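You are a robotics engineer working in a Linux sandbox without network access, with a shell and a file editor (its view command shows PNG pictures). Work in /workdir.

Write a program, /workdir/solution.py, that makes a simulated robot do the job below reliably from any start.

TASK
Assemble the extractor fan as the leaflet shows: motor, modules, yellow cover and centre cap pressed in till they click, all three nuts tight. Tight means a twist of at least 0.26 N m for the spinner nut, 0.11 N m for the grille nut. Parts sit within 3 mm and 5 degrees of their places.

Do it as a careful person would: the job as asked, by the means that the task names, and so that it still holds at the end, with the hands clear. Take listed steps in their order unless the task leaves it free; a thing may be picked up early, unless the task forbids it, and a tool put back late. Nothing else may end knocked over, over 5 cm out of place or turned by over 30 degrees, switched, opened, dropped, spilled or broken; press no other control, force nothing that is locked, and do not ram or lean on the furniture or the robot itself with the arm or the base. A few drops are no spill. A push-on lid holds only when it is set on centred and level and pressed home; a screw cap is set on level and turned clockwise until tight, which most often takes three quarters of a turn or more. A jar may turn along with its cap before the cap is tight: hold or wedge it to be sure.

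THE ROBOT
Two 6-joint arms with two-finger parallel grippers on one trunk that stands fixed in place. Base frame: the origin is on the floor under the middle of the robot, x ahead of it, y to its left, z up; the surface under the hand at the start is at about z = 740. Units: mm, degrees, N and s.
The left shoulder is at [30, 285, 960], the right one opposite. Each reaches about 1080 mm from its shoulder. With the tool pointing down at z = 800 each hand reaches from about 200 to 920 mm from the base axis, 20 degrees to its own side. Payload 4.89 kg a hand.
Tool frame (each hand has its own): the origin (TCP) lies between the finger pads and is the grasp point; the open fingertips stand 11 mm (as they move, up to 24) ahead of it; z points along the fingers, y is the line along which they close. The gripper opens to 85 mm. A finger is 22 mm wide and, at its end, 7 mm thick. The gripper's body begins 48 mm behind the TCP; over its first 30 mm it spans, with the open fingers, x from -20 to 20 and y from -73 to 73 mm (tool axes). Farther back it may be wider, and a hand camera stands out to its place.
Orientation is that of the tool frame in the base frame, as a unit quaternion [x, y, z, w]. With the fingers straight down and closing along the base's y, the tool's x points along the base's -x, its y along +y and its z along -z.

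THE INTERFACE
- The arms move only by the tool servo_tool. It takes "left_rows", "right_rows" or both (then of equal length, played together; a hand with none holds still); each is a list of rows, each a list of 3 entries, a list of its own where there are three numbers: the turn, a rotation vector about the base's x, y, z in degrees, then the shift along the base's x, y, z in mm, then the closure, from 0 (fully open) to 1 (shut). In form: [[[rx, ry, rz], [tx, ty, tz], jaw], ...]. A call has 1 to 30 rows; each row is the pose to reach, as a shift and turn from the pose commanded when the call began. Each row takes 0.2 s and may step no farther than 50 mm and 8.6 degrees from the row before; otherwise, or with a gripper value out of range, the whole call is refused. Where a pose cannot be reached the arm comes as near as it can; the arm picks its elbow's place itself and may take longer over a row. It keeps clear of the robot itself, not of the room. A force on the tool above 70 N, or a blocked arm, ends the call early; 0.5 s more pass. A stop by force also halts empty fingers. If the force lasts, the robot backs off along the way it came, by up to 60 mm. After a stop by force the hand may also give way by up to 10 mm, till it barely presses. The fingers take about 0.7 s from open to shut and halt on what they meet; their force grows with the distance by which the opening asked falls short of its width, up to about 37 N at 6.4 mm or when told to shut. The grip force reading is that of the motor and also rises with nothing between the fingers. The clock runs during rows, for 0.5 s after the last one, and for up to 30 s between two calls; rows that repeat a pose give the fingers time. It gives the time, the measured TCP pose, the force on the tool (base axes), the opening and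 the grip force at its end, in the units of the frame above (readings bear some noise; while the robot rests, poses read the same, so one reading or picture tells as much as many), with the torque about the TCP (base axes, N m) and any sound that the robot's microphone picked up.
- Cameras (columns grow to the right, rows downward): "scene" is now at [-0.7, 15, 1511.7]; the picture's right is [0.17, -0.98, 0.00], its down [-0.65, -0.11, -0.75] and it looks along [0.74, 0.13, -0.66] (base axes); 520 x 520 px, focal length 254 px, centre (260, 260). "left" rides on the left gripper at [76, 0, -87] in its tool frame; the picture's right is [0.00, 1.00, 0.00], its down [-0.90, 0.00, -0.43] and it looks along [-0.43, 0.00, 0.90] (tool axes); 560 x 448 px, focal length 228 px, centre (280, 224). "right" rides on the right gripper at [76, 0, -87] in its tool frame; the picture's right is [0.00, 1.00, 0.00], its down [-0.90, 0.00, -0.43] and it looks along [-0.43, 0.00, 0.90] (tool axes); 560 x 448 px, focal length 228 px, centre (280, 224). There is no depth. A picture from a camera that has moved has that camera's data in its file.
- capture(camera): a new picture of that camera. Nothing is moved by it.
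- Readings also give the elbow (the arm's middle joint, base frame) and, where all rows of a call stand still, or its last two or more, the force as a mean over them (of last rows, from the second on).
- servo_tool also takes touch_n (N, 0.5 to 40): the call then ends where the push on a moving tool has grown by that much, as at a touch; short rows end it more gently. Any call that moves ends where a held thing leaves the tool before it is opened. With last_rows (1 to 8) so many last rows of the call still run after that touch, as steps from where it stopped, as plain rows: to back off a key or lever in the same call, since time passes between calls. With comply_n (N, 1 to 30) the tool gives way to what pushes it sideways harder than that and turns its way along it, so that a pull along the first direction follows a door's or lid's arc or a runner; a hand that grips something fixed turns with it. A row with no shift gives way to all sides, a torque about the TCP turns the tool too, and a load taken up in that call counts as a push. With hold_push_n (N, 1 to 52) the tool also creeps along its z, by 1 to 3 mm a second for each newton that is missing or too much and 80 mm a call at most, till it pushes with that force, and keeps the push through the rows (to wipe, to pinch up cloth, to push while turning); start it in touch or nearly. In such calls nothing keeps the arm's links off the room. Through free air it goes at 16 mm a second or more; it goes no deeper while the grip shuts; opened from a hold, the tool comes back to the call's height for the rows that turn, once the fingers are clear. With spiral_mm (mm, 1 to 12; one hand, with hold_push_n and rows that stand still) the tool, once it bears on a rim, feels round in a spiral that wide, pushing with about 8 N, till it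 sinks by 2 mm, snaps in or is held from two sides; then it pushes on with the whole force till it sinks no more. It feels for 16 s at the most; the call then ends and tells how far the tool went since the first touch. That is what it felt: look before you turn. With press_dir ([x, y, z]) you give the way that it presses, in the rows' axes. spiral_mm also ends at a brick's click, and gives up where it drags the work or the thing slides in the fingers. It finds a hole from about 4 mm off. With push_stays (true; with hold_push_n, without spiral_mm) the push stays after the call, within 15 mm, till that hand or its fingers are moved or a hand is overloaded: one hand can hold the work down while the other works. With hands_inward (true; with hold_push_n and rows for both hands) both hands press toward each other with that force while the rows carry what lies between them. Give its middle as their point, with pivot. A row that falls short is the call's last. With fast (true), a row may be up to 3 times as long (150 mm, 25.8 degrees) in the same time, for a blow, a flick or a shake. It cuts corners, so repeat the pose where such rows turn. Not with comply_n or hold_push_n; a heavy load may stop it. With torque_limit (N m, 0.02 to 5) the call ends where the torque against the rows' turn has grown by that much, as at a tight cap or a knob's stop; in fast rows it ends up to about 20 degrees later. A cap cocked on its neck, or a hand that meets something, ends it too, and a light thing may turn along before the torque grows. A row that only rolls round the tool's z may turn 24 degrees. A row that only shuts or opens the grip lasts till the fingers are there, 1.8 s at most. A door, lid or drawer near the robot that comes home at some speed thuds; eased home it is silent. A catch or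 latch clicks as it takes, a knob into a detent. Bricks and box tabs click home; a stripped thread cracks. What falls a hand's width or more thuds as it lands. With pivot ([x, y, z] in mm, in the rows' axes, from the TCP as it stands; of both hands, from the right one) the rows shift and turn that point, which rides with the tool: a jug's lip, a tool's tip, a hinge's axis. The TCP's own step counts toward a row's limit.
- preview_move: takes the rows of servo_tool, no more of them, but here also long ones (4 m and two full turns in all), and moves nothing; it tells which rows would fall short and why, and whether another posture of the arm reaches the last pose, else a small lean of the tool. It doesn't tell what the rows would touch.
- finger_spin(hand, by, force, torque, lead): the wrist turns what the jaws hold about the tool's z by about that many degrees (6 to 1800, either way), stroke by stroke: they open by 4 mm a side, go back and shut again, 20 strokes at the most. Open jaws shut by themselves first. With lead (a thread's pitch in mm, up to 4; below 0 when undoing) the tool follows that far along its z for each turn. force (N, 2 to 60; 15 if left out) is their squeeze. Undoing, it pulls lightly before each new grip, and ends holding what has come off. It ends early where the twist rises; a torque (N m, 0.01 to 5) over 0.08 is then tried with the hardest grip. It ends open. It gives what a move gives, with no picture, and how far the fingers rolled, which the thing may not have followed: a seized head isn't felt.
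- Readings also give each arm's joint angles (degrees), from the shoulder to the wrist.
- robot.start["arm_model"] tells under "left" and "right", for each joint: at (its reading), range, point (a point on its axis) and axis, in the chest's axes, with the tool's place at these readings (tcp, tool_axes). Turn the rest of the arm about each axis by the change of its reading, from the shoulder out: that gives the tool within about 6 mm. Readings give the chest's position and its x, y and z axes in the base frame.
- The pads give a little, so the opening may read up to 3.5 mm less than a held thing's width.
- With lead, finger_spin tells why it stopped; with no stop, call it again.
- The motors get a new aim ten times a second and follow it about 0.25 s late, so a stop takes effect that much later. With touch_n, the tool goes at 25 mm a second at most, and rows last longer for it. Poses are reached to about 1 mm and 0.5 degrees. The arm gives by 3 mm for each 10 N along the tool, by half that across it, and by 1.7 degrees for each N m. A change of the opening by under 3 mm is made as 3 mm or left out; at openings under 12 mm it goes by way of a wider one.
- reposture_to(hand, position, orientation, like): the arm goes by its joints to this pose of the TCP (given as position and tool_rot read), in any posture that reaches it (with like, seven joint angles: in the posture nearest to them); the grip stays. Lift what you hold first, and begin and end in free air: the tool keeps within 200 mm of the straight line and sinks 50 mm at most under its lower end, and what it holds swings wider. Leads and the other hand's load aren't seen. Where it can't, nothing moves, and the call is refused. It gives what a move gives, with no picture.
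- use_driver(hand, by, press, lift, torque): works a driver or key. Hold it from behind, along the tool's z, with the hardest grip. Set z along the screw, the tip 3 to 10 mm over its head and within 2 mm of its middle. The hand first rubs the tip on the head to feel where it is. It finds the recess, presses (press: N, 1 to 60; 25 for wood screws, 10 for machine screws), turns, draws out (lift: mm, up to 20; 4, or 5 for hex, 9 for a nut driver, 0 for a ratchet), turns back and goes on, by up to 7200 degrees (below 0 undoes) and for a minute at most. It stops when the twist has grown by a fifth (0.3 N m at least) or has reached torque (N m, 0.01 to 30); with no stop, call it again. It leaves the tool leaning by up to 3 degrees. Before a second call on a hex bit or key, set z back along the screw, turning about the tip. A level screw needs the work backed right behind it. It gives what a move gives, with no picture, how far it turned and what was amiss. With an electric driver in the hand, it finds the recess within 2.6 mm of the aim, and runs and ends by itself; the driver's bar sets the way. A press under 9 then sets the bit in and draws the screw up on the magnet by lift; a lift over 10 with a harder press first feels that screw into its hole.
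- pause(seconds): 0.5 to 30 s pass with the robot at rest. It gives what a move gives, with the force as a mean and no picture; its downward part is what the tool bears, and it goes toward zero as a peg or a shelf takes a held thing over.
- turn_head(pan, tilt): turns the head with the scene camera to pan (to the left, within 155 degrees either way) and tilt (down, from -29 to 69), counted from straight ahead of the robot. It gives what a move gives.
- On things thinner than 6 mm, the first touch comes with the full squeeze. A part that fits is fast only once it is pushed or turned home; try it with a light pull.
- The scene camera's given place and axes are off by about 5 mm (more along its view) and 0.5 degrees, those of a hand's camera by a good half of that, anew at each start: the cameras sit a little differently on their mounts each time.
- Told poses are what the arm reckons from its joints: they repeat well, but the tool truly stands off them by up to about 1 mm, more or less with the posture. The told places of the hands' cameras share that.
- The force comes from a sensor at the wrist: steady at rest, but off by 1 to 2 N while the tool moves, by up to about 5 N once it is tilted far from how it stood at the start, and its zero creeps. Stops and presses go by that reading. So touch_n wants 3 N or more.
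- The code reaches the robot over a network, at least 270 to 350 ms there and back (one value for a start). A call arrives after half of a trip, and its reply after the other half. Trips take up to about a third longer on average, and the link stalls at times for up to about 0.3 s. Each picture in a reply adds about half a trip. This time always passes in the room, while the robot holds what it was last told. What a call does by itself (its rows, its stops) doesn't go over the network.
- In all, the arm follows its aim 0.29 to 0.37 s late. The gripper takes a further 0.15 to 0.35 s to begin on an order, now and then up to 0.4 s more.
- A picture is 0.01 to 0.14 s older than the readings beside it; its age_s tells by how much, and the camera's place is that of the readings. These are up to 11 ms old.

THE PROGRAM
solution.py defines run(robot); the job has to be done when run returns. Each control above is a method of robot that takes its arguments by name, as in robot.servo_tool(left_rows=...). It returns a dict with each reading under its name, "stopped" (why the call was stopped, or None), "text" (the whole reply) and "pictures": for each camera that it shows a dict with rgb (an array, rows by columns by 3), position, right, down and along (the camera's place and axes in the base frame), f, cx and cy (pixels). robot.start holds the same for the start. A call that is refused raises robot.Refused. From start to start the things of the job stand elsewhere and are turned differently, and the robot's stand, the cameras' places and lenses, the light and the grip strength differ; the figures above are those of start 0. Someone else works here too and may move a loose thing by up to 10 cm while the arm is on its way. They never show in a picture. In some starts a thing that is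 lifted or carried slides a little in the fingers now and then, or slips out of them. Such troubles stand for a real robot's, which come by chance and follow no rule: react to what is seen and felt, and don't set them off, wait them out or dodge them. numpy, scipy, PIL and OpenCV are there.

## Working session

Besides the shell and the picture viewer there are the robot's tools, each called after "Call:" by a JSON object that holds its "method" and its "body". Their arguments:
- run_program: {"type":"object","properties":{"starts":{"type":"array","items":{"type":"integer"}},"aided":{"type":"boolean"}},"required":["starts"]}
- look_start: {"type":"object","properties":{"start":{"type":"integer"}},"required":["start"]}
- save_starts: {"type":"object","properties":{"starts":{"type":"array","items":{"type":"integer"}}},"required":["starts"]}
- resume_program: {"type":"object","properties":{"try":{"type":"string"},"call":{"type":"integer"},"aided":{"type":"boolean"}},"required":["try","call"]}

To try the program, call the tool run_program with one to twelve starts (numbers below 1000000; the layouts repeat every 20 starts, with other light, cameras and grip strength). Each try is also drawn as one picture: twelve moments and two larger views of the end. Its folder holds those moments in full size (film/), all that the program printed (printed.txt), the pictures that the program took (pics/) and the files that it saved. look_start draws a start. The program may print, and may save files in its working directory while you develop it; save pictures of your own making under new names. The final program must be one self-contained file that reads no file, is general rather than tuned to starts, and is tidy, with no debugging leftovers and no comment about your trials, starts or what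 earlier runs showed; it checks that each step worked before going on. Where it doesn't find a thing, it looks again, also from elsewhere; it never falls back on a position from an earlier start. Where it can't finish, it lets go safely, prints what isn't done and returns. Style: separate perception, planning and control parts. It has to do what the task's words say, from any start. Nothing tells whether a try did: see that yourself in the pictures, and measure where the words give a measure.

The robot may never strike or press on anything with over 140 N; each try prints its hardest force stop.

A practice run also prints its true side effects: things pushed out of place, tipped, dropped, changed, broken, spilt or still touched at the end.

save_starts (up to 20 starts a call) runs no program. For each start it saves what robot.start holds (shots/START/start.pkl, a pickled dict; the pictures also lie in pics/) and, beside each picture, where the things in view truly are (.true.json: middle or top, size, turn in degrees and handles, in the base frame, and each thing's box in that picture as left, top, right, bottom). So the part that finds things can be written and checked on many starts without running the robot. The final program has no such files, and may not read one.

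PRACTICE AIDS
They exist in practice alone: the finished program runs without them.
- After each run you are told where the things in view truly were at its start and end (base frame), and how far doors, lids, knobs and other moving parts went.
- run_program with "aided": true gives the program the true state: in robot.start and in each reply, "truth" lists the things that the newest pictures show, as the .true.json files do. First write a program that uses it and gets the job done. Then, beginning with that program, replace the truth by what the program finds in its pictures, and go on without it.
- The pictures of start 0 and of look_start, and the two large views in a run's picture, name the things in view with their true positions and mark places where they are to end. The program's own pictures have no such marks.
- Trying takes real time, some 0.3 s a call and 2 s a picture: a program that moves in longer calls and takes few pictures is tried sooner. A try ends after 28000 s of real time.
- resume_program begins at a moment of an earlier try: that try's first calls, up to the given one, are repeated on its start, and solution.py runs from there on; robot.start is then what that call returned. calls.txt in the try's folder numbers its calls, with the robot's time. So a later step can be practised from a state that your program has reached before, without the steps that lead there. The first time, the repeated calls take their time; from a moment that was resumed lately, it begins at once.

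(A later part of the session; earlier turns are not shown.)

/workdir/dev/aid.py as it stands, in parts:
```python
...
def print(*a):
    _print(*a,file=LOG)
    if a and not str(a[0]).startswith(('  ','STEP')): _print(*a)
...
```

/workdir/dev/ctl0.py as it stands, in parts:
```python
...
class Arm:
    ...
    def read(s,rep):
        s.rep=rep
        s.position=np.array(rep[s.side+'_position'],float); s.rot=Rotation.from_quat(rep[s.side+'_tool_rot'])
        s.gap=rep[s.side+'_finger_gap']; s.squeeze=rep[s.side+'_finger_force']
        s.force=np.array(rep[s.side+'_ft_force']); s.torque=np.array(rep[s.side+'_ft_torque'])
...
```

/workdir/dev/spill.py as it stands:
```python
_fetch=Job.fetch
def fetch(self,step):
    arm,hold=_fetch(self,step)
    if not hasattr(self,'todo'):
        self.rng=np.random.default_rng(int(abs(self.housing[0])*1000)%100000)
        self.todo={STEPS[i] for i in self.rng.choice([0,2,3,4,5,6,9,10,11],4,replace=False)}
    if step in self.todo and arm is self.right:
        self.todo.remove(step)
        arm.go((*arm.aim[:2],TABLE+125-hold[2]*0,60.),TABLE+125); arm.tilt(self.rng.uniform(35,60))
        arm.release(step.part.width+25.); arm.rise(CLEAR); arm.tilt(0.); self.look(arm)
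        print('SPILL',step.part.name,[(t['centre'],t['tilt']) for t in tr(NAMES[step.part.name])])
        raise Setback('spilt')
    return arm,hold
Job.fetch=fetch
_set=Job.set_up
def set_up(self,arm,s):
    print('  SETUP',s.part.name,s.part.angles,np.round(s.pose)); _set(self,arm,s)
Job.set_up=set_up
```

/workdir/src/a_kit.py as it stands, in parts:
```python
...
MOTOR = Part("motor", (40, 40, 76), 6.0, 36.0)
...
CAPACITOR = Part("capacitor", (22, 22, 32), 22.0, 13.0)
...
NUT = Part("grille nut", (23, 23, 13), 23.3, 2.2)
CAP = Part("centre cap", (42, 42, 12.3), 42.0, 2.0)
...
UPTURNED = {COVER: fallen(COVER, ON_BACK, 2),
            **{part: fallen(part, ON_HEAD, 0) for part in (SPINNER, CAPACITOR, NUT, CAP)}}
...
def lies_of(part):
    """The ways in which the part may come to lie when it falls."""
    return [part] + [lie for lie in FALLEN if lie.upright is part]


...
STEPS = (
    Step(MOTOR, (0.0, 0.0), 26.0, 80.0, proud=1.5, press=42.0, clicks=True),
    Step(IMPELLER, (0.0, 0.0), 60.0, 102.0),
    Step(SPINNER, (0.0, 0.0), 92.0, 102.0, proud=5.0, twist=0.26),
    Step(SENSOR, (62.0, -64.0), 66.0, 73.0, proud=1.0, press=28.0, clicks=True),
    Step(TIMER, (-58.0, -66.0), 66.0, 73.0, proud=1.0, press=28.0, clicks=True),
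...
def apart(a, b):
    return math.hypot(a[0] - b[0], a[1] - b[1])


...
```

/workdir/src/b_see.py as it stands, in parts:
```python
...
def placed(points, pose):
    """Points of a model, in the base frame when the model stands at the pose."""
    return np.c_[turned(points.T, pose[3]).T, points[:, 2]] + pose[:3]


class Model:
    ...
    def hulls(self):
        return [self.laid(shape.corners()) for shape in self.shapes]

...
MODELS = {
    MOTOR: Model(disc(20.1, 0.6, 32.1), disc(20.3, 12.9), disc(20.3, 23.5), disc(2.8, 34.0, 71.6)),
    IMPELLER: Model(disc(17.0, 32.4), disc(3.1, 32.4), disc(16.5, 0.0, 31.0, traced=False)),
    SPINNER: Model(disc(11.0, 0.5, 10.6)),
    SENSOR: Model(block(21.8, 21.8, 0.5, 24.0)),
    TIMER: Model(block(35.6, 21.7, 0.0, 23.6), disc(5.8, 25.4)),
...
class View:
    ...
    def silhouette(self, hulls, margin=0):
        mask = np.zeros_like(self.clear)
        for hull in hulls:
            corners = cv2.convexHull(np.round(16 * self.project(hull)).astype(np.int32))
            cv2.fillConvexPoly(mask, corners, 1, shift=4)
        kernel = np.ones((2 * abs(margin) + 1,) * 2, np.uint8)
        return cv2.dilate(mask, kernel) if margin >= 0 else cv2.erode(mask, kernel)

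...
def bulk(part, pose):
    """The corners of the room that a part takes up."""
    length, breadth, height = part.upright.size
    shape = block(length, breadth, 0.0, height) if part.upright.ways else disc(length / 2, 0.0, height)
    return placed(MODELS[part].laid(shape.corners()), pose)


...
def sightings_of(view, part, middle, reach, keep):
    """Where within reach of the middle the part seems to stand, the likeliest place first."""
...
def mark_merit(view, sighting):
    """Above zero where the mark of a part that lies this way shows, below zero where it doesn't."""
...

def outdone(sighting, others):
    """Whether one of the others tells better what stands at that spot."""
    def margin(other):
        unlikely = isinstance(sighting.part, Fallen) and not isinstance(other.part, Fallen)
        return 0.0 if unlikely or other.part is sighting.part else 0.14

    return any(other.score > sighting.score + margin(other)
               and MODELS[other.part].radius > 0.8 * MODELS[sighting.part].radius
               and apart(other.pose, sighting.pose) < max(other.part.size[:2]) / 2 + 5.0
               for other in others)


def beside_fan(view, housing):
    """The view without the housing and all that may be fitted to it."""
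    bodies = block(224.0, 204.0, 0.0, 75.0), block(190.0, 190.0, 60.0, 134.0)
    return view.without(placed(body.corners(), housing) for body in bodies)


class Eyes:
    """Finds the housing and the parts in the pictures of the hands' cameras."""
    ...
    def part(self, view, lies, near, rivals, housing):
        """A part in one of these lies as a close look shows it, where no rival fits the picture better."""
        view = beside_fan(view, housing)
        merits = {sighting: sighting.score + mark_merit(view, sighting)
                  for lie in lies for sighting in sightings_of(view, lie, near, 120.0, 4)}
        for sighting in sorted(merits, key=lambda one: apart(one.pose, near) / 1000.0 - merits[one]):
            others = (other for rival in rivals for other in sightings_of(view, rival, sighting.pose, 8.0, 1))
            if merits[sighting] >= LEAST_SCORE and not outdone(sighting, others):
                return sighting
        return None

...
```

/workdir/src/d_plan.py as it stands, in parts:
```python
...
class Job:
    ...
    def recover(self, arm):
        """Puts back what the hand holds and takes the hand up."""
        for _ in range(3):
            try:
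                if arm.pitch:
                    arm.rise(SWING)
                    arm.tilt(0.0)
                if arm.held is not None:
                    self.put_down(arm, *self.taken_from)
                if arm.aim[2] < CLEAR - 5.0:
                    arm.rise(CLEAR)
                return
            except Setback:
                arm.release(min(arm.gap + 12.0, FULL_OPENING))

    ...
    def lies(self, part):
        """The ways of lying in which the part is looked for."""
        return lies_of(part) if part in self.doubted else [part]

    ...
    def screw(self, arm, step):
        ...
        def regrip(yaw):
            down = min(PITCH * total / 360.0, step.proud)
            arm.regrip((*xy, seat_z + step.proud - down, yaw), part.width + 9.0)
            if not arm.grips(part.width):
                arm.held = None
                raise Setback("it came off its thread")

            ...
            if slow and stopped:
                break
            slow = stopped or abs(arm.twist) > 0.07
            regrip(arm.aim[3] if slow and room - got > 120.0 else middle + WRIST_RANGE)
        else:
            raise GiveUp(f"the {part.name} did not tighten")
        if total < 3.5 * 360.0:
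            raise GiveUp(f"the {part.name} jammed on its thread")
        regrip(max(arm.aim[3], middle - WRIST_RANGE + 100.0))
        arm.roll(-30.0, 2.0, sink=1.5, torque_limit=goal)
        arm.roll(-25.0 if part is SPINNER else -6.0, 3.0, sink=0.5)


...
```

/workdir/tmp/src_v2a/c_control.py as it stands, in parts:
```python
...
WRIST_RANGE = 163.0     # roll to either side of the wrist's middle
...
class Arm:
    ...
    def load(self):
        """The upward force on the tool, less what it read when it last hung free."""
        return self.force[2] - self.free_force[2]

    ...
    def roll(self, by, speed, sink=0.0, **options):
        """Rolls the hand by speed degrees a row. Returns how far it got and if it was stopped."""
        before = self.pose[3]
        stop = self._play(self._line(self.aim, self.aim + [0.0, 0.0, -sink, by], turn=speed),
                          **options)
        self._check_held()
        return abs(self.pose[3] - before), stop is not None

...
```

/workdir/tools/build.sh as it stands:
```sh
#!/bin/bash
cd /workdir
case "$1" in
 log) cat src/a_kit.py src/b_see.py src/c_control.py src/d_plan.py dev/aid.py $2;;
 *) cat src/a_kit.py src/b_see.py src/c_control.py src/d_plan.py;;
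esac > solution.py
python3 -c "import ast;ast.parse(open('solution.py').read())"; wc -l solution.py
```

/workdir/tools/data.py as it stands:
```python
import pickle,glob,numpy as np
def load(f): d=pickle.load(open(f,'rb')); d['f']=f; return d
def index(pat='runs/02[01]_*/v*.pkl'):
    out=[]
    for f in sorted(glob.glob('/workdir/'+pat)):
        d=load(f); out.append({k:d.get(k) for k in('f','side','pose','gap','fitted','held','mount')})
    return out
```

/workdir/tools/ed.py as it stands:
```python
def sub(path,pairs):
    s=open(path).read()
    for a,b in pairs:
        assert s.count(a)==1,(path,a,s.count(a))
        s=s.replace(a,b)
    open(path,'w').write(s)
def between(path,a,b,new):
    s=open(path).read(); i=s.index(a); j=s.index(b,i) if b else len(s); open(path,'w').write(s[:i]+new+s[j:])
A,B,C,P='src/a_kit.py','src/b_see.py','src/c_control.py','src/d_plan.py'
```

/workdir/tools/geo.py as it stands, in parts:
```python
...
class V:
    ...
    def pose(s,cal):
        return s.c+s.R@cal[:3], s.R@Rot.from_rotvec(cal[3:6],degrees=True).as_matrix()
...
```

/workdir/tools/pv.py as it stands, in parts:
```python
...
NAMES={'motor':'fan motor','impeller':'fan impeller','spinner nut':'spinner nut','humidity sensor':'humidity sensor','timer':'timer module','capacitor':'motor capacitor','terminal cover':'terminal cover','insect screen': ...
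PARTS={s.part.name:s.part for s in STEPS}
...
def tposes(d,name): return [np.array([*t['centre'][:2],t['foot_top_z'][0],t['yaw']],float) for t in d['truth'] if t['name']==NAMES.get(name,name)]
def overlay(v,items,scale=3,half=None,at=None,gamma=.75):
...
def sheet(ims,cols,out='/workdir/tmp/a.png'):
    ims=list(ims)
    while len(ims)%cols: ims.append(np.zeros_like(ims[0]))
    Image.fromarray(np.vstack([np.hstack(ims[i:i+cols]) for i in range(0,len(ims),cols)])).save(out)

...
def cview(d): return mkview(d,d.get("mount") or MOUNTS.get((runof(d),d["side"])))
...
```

```bash
cd /workdir && cat > tmp/e.py <<'EOF'
exec(open('tools/ed.py').read())
sub(P,[('''        regrip(max(arm.aim[3], middle - WRIST_RANGE + 100.0))
        arm.roll(-30.0, 2.0, sink=1.5, torque_limit=goal)
''','''        for _ in range(3):
            regrip(max(arm.aim[3], middle - WRIST_RANGE + 100.0))
            if arm.roll(-30.0, 2.0, sink=1.5, torque_limit=goal)[1]:
                break
''')])
EOF
./py tmp/e.py; grep -l lies.pkl tmp/*.py; grep -n "EYES part" runs/027_start39/log.txt | tail -32 | cut -c1-150; grep -n "look right motor cap\|look right capac" runs/027_start39/log.txt | tail -40 | awk '{print $2}' | tr '\n' ' '; ./py tmp/t32.py
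```

```text
tmp/t32.py
tmp/t33.py
tmp/t34.py
tmp/t36.py
320:  EYES part 1.2s ('up', 180, [769.4, -278.8, 744.0, 0.3], 'err', [-0.6, -1.8, 0.0, 0.0], 0.54)
323:  EYES part 1.3s ((0, 180), 180, [691.0, -257.6, 744.0, 0.7], 'err', [-79.0, 19.4, 0.0, 0.0], 0.74)
326:  EYES part 2.0s ('up', 180, [770.3, -278.9, 744.0, 0.1], 'err', [0.3, -1.9, 0.0, 0.0], 0.55)
329:  EYES part 2.0s ((0, 180), 180, [691.0, -257.5, 744.0, 0.2], 'err', [-79.0, 19.5, 0.0, 0.0], 0.75)
332:  EYES part 1.6s ('up', 180, [770.5, -278.6, 744.0, 0.3], 'err', [0.5, -1.6, 0.0, 0.0], 0.55)
335:  EYES part 1.9s ((0, 180), 180, [691.1, -257.7, 744.0, 0.0], 'err', [-78.9, 19.3, 0.0, 0.0], 0.76)
338:  EYES part 1.3s ('up', 180, [770.9, -278.6, 744.0, 0.4], 'err', [0.9, -1.6, 0.0, 0.0], 0.52)
341:  EYES part 1.9s ((0, 180), 180, [691.3, -257.6, 744.0, -0.1], 'err', [-78.7, 19.4, 0.0, 0.0], 0.77)
344:  EYES part 1.7s ('up', 180, [769.8, -278.6, 744.0, 0.2], 'err', [-0.2, -1.6, 0.0, 0.0], 0.54)
347:  EYES part 1.8s ((0, 180), 180, [690.8, -257.4, 744.0, -0.1], 'err', [-79.2, 19.6, 0.0, 0.0], 0.74)
350:  EYES part 1.8s ('up', 180, [770.3, -278.8, 744.0, 0.1], 'err', [0.3, -1.8, 0.0, 0.0], 0.55)
353:  EYES part 2.1s ((0, 180), 180, [691.2, -257.8, 744.0, 0.9], 'err', [-78.8, 19.2, 0.0, 0.0], 0.74)
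356:  EYES part 1.1s ('up', 180, [770.2, -278.6, 744.0, 0.3], 'err', [0.2, -1.6, 0.0, 0.0], 0.53)
359:  EYES part 2.5s ((0, 180), 180, [691.0, -257.7, 744.0, 0.3], 'err', [-79.0, 19.3, 0.0, 0.0], 0.76)
362:  EYES part 1.5s ('up', 180, [770.5, -278.7, 744.0, 0.4], 'err', [0.5, -1.7, 0.0, 0.0], 0.53)
365:  EYES part 1.7s ((0, 180), 180, [691.1, -257.4, 744.0, -0.4], 'err', [-78.9, 19.6, 0.0, 0.0], 0.77)
368:  EYES part 1.2s ('up', 180, [770.6, -278.6, 744.0, 0.3], 'err', [0.6, -1.6, 0.0, 0.0], 0.52)
371:  EYES part 1.4s ((0, 180), 180, [691.2, -257.5, 744.0, -0.3], 'err', [-78.8, 19.5, 0.0, 0.0], 0.75)
374:  EYES part 1.8s ('up', 180, [770.3, -278.7, 744.0, 0.2], 'err', [0.3, -1.7, 0.0, 0.0], 0.54)
377:  EYES part 1.5s ((0, 180), 180, [691.1, -257.8, 744.0, 0.7], 'err', [-78.9, 19.2, 0.0, 0.0], 0.77)
380:  EYES part 1.1s ('up', 180, [770.4, -278.1, 744.0, 0.7], 'err', [0.4, -1.1, 0.0, 0.0], 0.51)
383:  EYES part 1.1s ((0, 180), 180, [691.2, -257.5, 744.0, 0.2], 'err', [-78.8, 19.5, 0.0, 0.0], 0.77)
386:  EYES part 1.3s ('up', 180, [770.7, -278.8, 744.0, 0.3], 'err', [0.7, -1.8, 0.0, 0.0], 0.53)
389:  EYES part 1.3s ((0, 180), 180, [691.2, -257.7, 744.0, 0.0], 'err', [-78.8, 19.3, 0.0, 0.0], 0.74)
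392:  EYES part 1.6s ('up', 180, [770.7, -278.2, 744.0, 0.6], 'err', [0.7, -1.2, 0.0, 0.0], 0.52)
395:  EYES part 1.6s ((0, 180), 180, [691.2, -257.2, 744.0, 0.0], 'err', [-78.8, 19.8, 0.0, 0.0], 0.77)
398:  EYES part 1.4s ('up', 180, [770.9, -278.7, 744.0, 0.1], 'err', [0.9, -1.7, 0.0, 0.0], 0.56)
401:  EYES part 1.4s ((0, 180), 180, [691.2, -257.5, 744.0, 0.7], 'err', [-78.8, 19.5, 0.0, 0.0], 0.75)
404:  EYES part 1.6s ('up', 180, [770.5, -278.9, 744.0, 0.2], 'err', [0.5, -1.9, 0.0, 0.0], 0.54)
407:  EYES part 1.5s ((0, 180), 180, [691.3, -257.6, 744.0, 0.9], 'err', [-78.7, 19.4, 0.0, 0.0], 0.75)
410:  EYES part 1.4s ('up', 180, [770.5, -279.1, 744.0, 0.2], 'err', [0.5, -2.1, 0.0, 0.0], 0.56)
413:  EYES part 1.4s ((0, 180), 180, [691.4, -257.6, 744.0, 0.2], 'err', [-78.6, 19.4, 0.0, 0.0], 0.74)
#216 #218 #220 #222 #224 #226 #228 #230 #232 #234 #236 #238 #240 #242 #244 #246 #248 #250 #252 #254 #256 #258 #260 #262 #264 #266 #268 #270 #272 #274 #276 #278 #280 #282 #284 #286 #288 #290 #292 #294 ('capacitor', 0) {'up': 25}
('capacitor', 90) {'side': 30}
('capacitor', 180) {'head': 12}
('centre cap', 0) {'up': 20}
('centre cap', 180) {'head': 16, 'up': 2}
('grille nut', 0) {'up': 36}
('grille nut', 90) {'far up': 4, 'side': 8, None: 3}
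('grille nut', 180) {'head': 4, 'far side': 1, None: 1}
('humidity sensor', 0) {'up': 27}
('humidity sensor', 90) {'head': 31, None: 2}
('humidity sensor', 180) {'head': 14}
('motor', 0) {'up': 29}
('motor', 90) {'side': 15}
('spinner nut', 0) {'up': 25}
('spinner nut', 90) {'side': 18, 'far side': 1}
('spinner nut', 180) {'head': 10}
('terminal cover', 0) {'up': 28}
('terminal cover', 90) {'long': 24}
('terminal cover', 180) {'head': 23}
('timer', 0) {'up': 29}
('timer', 90) {'side': 2, None: 4, 'long': 23, 'head': 4}
('timer', 180) {'head': 9, 'long': 1}
1.5596388045301457
```

```bash
cd /workdir && cat > tmp/t37.py <<'EOF'
exec(open('/workdir/tools/pv.py').read())
def go(f,part):
    d=pickle.load(open('runs/'+f,'rb')); d['f']='runs/'+f; v=cview(d)
    h=np.array([0.,0,740,0]) if not tposes(d,'fan housing') else tposes(d,'fan housing')[0]
    s=Eyes().part(v,lies_of(part),v.hand[:2],{s.part for s in STEPS[d['fitted']:]}-{part},h)
    print(f,np.round(v.hand),s and (getattr(s.part,'angles','up'),np.round(s.pose),round(s.score,2),round(mark_merit(v,s),2)),[(t['centre'],t['tilt']) for t in d['truth'] if t['name']==NAMES[part.name]])
for n in (216,218,220,222,224,226): go(f'027_start39/v{n}.pkl',CAPACITOR)
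for n in (340,342,351,354): go(f'027_start45/v{n}.pkl',NUT)
R=pickle.load(open('tmp/lies2.pkl','rb'))
for r in R:
    if (r[1] in('centre cap','grille nut') and r[2]>170 and (not r[4] or r[4][0]!='head')) or (r[1]=='timer' and 10<r[2]<170 and not r[4]): print(r[:5])
EOF
./py tmp/t37.py
```

```text
027_start39/v216.pkl [ 691. -257.  823.   -0.] ((0, 180), array([ 770., -279.,  744.,    0.]), np.float64(0.63), 0.0) [([770.0, -277.0, 760.0], 180)]
027_start39/v218.pkl [ 770. -279.  823.   -0.] ((0, 180), array([ 691., -258.,  744.,   -1.]), np.float64(0.77), 0.0) [([770.0, -277.0, 760.0], 180)]
027_start39/v220.pkl [ 691. -257.  823.   -0.] ((0, 180), array([ 771., -278.,  744.,    1.]), np.float64(0.62), 0.0) [([770.0, -277.0, 760.0], 180)]
027_start39/v222.pkl [ 771. -279.  824.   -0.] ((0, 180), array([ 691., -258.,  744.,   -0.]), np.float64(0.76), 0.0) [([770.0, -277.0, 760.0], 180)]
027_start39/v224.pkl [ 691. -257.  823.   -0.] ((0, 180), array([ 771., -279.,  744.,    0.]), np.float64(0.62), 0.0) [([770.0, -277.0, 760.0], 180)]
027_start39/v226.pkl [ 771. -279.  824.   -0.] None [([770.0, -277.0, 760.0], 180)]
027_start45/v340.pkl [ 550. -515.  800.    0.] ((0, 180), array([ 551., -518.,  740.,   -0.]), np.float64(0.53), 0.15) [([552.0, -517.0, 746.0], 180)]
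027_start45/v342.pkl [ 552. -517.  800.    0.] ((0, 180), array([ 551., -517.,  740.,   -0.]), np.float64(0.52), 0.15) [([552.0, -517.0, 746.0], 180)]
027_start45/v351.pkl [462.  -0. 800.   0.] ((0, 180), array([462.,  -1., 740.,  -0.]), np.float64(0.42), 0.15) []
027_start45/v354.pkl [460.  -1. 800.   0.] ((0, 180), array([461.,  -1., 740.,  -1.]), np.float64(0.43), 0.15) []
('024_start40/v117.pkl', 'centre cap', 180, [42.0, 42.0, 12.0], ('up', 1, np.float64(0.48)))
('024_start40/v119.pkl', 'centre cap', 180, [42.0, 42.0, 12.0], ('up', 1, np.float64(0.45)))
('024_start41/v107.pkl', 'timer', 90, [36.0, 22.0, 24.0], None)
('024_start42/v101.pkl', 'timer', 90, [36.0, 22.0, 24.0], None)
('024_start42/v103.pkl', 'timer', 90, [36.0, 22.0, 24.0], None)
('024_start42/v105.pkl', 'timer', 90, [36.0, 22.0, 24.0], None)
('026_start56/v550.pkl', 'grille nut', 180, [23.0, 23.0, 13.0], ('side', 33, np.float64(0.43)))
('026_start56/v552.pkl', 'grille nut', 180, [23.0, 23.0, 13.0], None)
```

```bash
cd /workdir && cat > tmp/t38.py <<'EOF'
exec(open('/workdir/tools/pv.py').read())
ims=[]
for n in (218,222,226):
    f=f'027_start39/v{n}.pkl'
    d=pickle.load(open('runs/'+f,'rb')); d['f']='runs/'+f; v=cview(d)
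    print([(t['name'],t['centre']) for t in d['truth'] if apart(t['centre'],(730,-268))<70])
    for p in (UPTURNED[CAPACITOR],CAPACITOR,NUT,UPTURNED[NUT]):
        S=sightings_of(v,p,v.hand,120.,4)
        print(n,p.name,getattr(p,'angles',''),[(np.round(s.pose[:3]).tolist(),round(float(s.score),2),round(mark_merit(v,s),2)) for s in S])
    S=sightings_of(v,UPTURNED[CAPACITOR],v.hand,120.,4)
    print('rival',[(s.pose,s.score) for s in sightings_of(v,NUT,S[0].pose,8.,1)])
    ims.append(overlay(v,[(MODELS[s.part],s.pose) for s in S],2,130,S[0].pose))
sheet(ims,3)
EOF
./py tmp/t38.py
```

```text
[('motor capacitor', [770.0, -277.0, 760.0]), ('grille nut', [690.0, -255.0, 750.0])]
218 capacitor (0, 180) [([691.0, -258.0, 744.0], 0.77, 0.0), ([770.0, -278.0, 744.0], 0.61, 0.0), ([691.0, -324.0, 744.0], 0.57, 0.0)]
218 capacitor  [([691.0, -258.0, 744.0], 0.51, -0.5), ([770.0, -278.0, 744.0], 0.45, -0.5)]
218 grille nut  [([691.0, -255.0, 744.0], 0.68, 0.0), ([690.0, -330.0, 744.0], 0.62, 0.0), ([780.0, -278.0, 744.0], 0.58, 0.0)]
218 grille nut (0, 180) []
rival [(array([ 690.76, -255.05,  744.  ,   -1.87]), np.float64(0.6857437833020115))]
[('motor capacitor', [770.0, -277.0, 760.0]), ('grille nut', [690.0, -255.0, 750.0])]
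222 capacitor (0, 180) [([691.0, -258.0, 744.0], 0.76, 0.0), ([691.0, -324.0, 744.0], 0.57, 0.0), ([770.0, -278.0, 744.0], 0.56, 0.0)]
222 capacitor  [([691.0, -258.0, 744.0], 0.5, -0.5), ([771.0, -278.0, 744.0], 0.43, -0.5)]
222 grille nut  [([691.0, -255.0, 744.0], 0.73, 0.0), ([690.0, -330.0, 744.0], 0.63, 0.0), ([780.0, -278.0, 744.0], 0.56, 0.0)]
222 grille nut (0, 180) []
rival [(array([ 690.7 , -254.86,  744.  ,   -1.87]), np.float64(0.7306646285072284))]
[('motor capacitor', [770.0, -277.0, 760.0]), ('grille nut', [690.0, -255.0, 750.0])]
226 capacitor (0, 180) [([691.0, -258.0, 744.0], 0.75, 0.0), ([691.0, -324.0, 744.0], 0.57, 0.0), ([770.0, -278.0, 744.0], 0.53, 0.0)]
226 capacitor  [([691.0, -258.0, 744.0], 0.5, -0.5), ([771.0, -278.0, 744.0], 0.43, -0.5)]
226 grille nut  [([691.0, -255.0, 744.0], 0.76, 0.0), ([690.0, -330.0, 744.0], 0.66, 0.0), ([780.0, -278.0, 744.0], 0.57, 0.0)]
226 grille nut (0, 180) []
rival [(array([ 690.81, -254.98,  744.  ,   -1.87]), np.float64(0.7604912001599564))]
```

View /workdir/tmp/a.png

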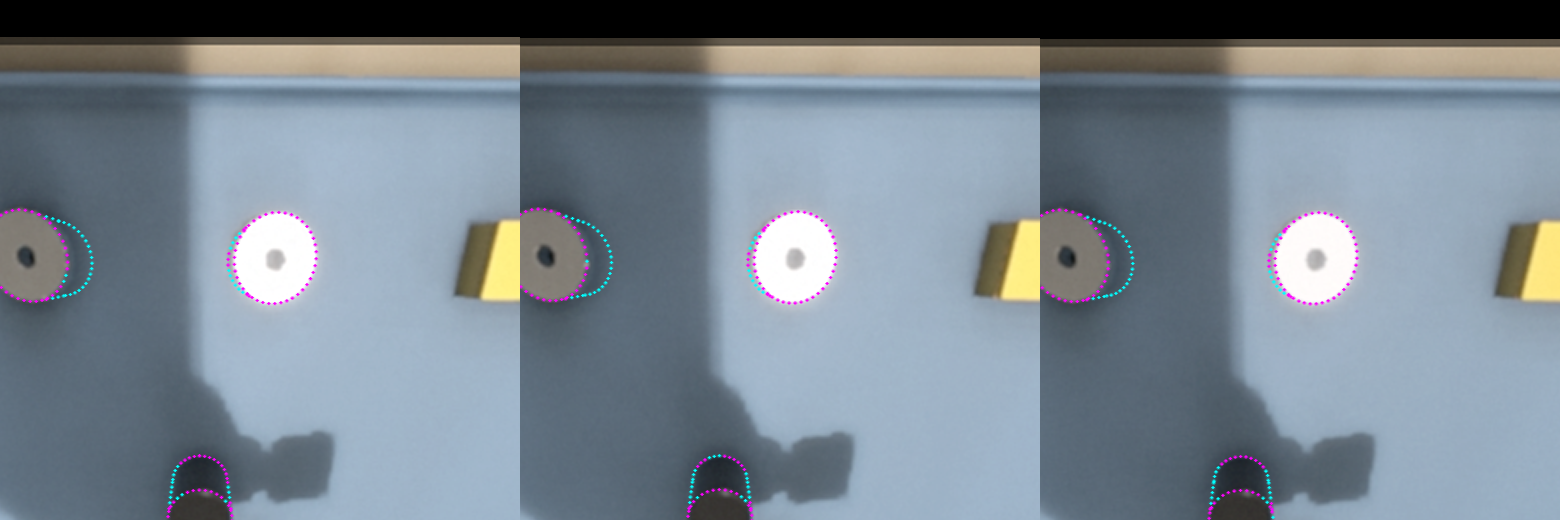

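```bash
cd /workdir && cat > tmp/t39.py <<'EOF'
exec(open('/workdir/tools/pv.py').read())
import collections
G=collections.defaultdict(list)
fs=sorted(glob.glob('runs/*/v*.pkl')); print(len(fs))
for f in fs[::3]:
    d=pickle.load(open(f,'rb')); d['f']=f
    if not d['truth']: continue
    v=None
    for t in d['truth']:
        part=[p for p in (CAPACITOR,NUT,CAP,MOTOR) if NAMES[p.name]==t['name']]
        if not part or t['foot_top_z'][0]>746 or t['foot_top_z'][0]<735 or 10<t['tilt']<170: continue
        part=part[0]; v=v or cview(d); pose=np.array([*t['centre'][:2],t['foot_top_z'][0],0.])
        if apart(pose,v.hand)>250 or d['held']==part.name: continue
        body=bulk(part,pose); mask=v.silhouette([placed(h,pose) for h in MODELS[part].hulls()],-1)
        if mask.sum()<10 or (mask&v.clear).sum()<.6*mask.sum(): continue
        ring=v.silhouette([body],9)-v.silhouette([body],3)
        g=lambda m: np.median(v.rgb[(m&v.clear)>0][:,0])+12
        G[part.name,t['tilt']>90].append((np.log(g(mask)/g(ring)),f))
for k in sorted(G):
    a=np.array([x for x,f in G[k]]); print(k,len(a),np.percentile(a,[0,.5,2,10,50,90,98,99.5,100]))
EOF
./py tmp/t39.py
```

```text
3005
('capacitor', False) 202 [-1.45 -1.37 -1.32 -0.99 -0.18  0.59  0.72  0.81  0.87]
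('capacitor', True) 25 [-1.11 -1.11 -1.11 -1.07 -1.01 -0.38  0.    0.27  0.35]
('centre cap', False) 270 [-0.53 -0.45 -0.25  0.39  0.48  0.62  0.77  0.92  0.94]
('centre cap', True) 24 [-0.62 -0.62 -0.62 -0.58  0.19  0.42  0.6   0.62  0.62]
('grille nut', False) 473 [-0.21 -0.18 -0.1   0.14  0.55  0.81  1.01  1.14  1.23]
('grille nut', True) 6 [-0.19 -0.19 -0.19 -0.19  0.01  0.36  0.52  0.55  0.56]
('motor', False) 81 [-0.72 -0.71 -0.67 -0.49 -0.01  0.35  0.51  0.55  0.56]
```

```bash
cd /workdir && cat > tmp/t38.py <<'EOF'
exec(open('/workdir/tools/pv.py').read())
import collections, multiprocessing as mp
R=pickle.load(open('tmp/lies.pkl','rb'))
def work(r):
    f,n,tilt,size,_=r
    d=pickle.load(open('runs/'+f,'rb')); d['f']='runs/'+f; part=PARTS[n]; v=cview(d)
    T=min([t for t in d['truth'] if t['name']==NAMES[n]],key=lambda t:apart(t['centre'],v.hand),default=None)
    at=np.array(T['centre'][:2] if T and apart(T['centre'],v.hand)<40 else v.hand[:2],float)
    out={}
    for p in (NUT,CAP,CAPACITOR,MOTOR):
        for lie in lies_of(p):
            S=sightings_of(v,lie,at,25. if isinstance(lie,Fallen) and p is MOTOR else 8.,1)
            if S: out[p.name[-5:]+str(getattr(lie,'angles',('',''))[1])]=round(float(S[0].score),2),round(mark_merit(v,S[0]),2)
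    return n,int(round(tilt/90))*90,out
with mp.Pool(2) as p: O=p.map(work,[r for i,r in enumerate(R) if r[1] in('grille nut','centre cap','capacitor','motor') and (r[2]>10 or i%3==0)],4)
G=collections.defaultdict(lambda:collections.defaultdict(list)); N=collections.Counter()
for n,t,o in O:
    N[n,t]+=1
    for k in o: G[n,t][k].append(o[k])
for k in sorted(G):
    print(k,N[k],'; '.join(f"{j} n{len(a)} {np.percentile([x[0] for x in a],[0,50,100]).round(2)} m{np.median([x[1] for x in a]):.2f}" for j,a in G[k].items()))
EOF
./py tmp/t38.py
```

```text
('capacitor', 0) 10 e nut n10 [0.52 0.55 0.58] m0.00; e nut-90 n9 [0.45 0.49 0.54] m0.00; citor n10 [0.74 0.82 0.86] m0.15; citor180 n10 [0.7  0.76 0.82] m0.00; e nut180 n4 [0.43 0.43 0.47] m0.15; citor-90 n4 [0.42 0.44 0.45] m0.00
('capacitor', 90) 30 citor-90 n30 [0.46 0.6  0.75] m0.00; e nut-90 n1 [0.45 0.45 0.45] m0.00; citor180 n1 [0.45 0.45 0.45] m0.00
('capacitor', 180) 12 e nut n12 [0.53 0.57 0.65] m0.00; e nut-90 n9 [0.43 0.49 0.51] m0.00; citor n12 [0.43 0.5  0.69] m-0.50; citor180 n12 [0.58 0.7  0.89] m0.00; citor-90 n1 [0.47 0.47 0.47] m0.00
('centre cap', 0) 21 e cap n21 [0.72 0.85 0.92] m0.00; e cap180 n21 [0.69 0.82 0.89] m-0.50
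('centre cap', 180) 18 e cap n18 [0.45 0.55 0.65] m0.00; e cap180 n18 [0.56 0.63 0.77] m0.15; citor-90 n4 [0.42 0.44 0.45] m0.00; e nut-90 n3 [0.45 0.48 0.49] m0.00
('grille nut', 0) 20 e nut n20 [0.55 0.8  0.89] m0.00; e nut180 n12 [0.43 0.46 0.48] m-0.39; citor180 n14 [0.42 0.45 0.52] m0.00; e nut-90 n1 [0.43 0.43 0.43] m0.00
('grille nut', 90) 15 e nut-90 n10 [0.42 0.51 0.65] m0.00
('grille nut', 180) 6 e nut n4 [0.47 0.58 0.66] m0.00; e nut180 n4 [0.5  0.55 0.64] m0.15
('motor', 0) 19 e nut-90 n2 [0.42 0.48 0.53] m0.00; e cap n19 [0.44 0.51 0.6 ] m0.00; e cap180 n19 [0.48 0.55 0.62] m-0.50; motor n19 [0.45 0.62 0.73] m0.00
('motor', 90) 15 motor-90 n15 [0.47 0.62 0.72] m0.00; e nut-90 n4 [0.44 0.45 0.61] m0.00; citor-90 n3 [0.43 0.43 0.53] m0.00
```

```bash
cd /workdir && cat > tmp/e.py <<'EOF'
exec(open('tools/ed.py').read())
between(B,'def outdone','def beside_fan','''def outdone(sighting, others):
    """Whether one of the others tells better what stands at that spot."""
    radius = MODELS[sighting.part].radius
    return any(other.score > sighting.score + (0.0 if other.part is sighting.part else 0.14)
               and MODELS[other.part].radius > 0.8 * radius
               and apart(other.pose, sighting.pose) < max(other.part.size[:2]) / 2 + 5.0
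               for other in others)


''')
sub(B,[('''        for sighting in sorted(merits, key=lambda one: apart(one.pose, near) / 1000.0 - merits[one]):
''','''
        def doubt(sighting):
            per_mm = 0.004 if isinstance(sighting.part, Fallen) else 0.001
            return per_mm * apart(sighting.pose, near) - merits[sighting]

        for sighting in sorted(merits, key=doubt):
''')])
EOF
./py tmp/e.py; ./py tmp/t37.py | head -10; tools/build.sh log dev/spill.py
```

```text
027_start39/v216.pkl [ 691. -257.  823.   -0.] ((0, 180), array([ 770., -279.,  744.,    0.]), np.float64(0.63), 0.0) [([770.0, -277.0, 760.0], 180)]
027_start39/v218.pkl [ 770. -279.  823.   -0.] ((0, 180), array([ 770., -278.,  744.,    1.]), np.float64(0.61), 0.0) [([770.0, -277.0, 760.0], 180)]
027_start39/v220.pkl [ 691. -257.  823.   -0.] ((0, 180), array([ 771., -278.,  744.,    1.]), np.float64(0.62), 0.0) [([770.0, -277.0, 760.0], 180)]
027_start39/v222.pkl [ 771. -279.  824.   -0.] ((0, 180), array([ 770., -278.,  744.,    1.]), np.float64(0.56), 0.0) [([770.0, -277.0, 760.0], 180)]
027_start39/v224.pkl [ 691. -257.  823.   -0.] ((0, 180), array([ 771., -279.,  744.,    0.]), np.float64(0.62), 0.0) [([770.0, -277.0, 760.0], 180)]
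027_start39/v226.pkl [ 771. -279.  824.   -0.] ((0, 180), array([ 770., -278.,  744.,    1.]), np.float64(0.53), 0.0) [([770.0, -277.0, 760.0], 180)]
027_start45/v340.pkl [ 550. -515.  800.    0.] ((0, 180), array([ 551., -518.,  740.,   -0.]), np.float64(0.53), 0.15) [([552.0, -517.0, 746.0], 180)]
027_start45/v342.pkl [ 552. -517.  800.    0.] ((0, 180), array([ 551., -517.,  740.,   -0.]), np.float64(0.52), 0.15) [([552.0, -517.0, 746.0], 180)]
027_start45/v351.pkl [462.  -0. 800.   0.] ((0, 180), array([462.,  -1., 740.,  -0.]), np.float64(0.42), 0.15) []
027_start45/v354.pkl [460.  -1. 800.   0.] ((0, 180), array([461.,  -1., 740.,  -1.]), np.float64(0.43), 0.15) []
1573 solution.py
```

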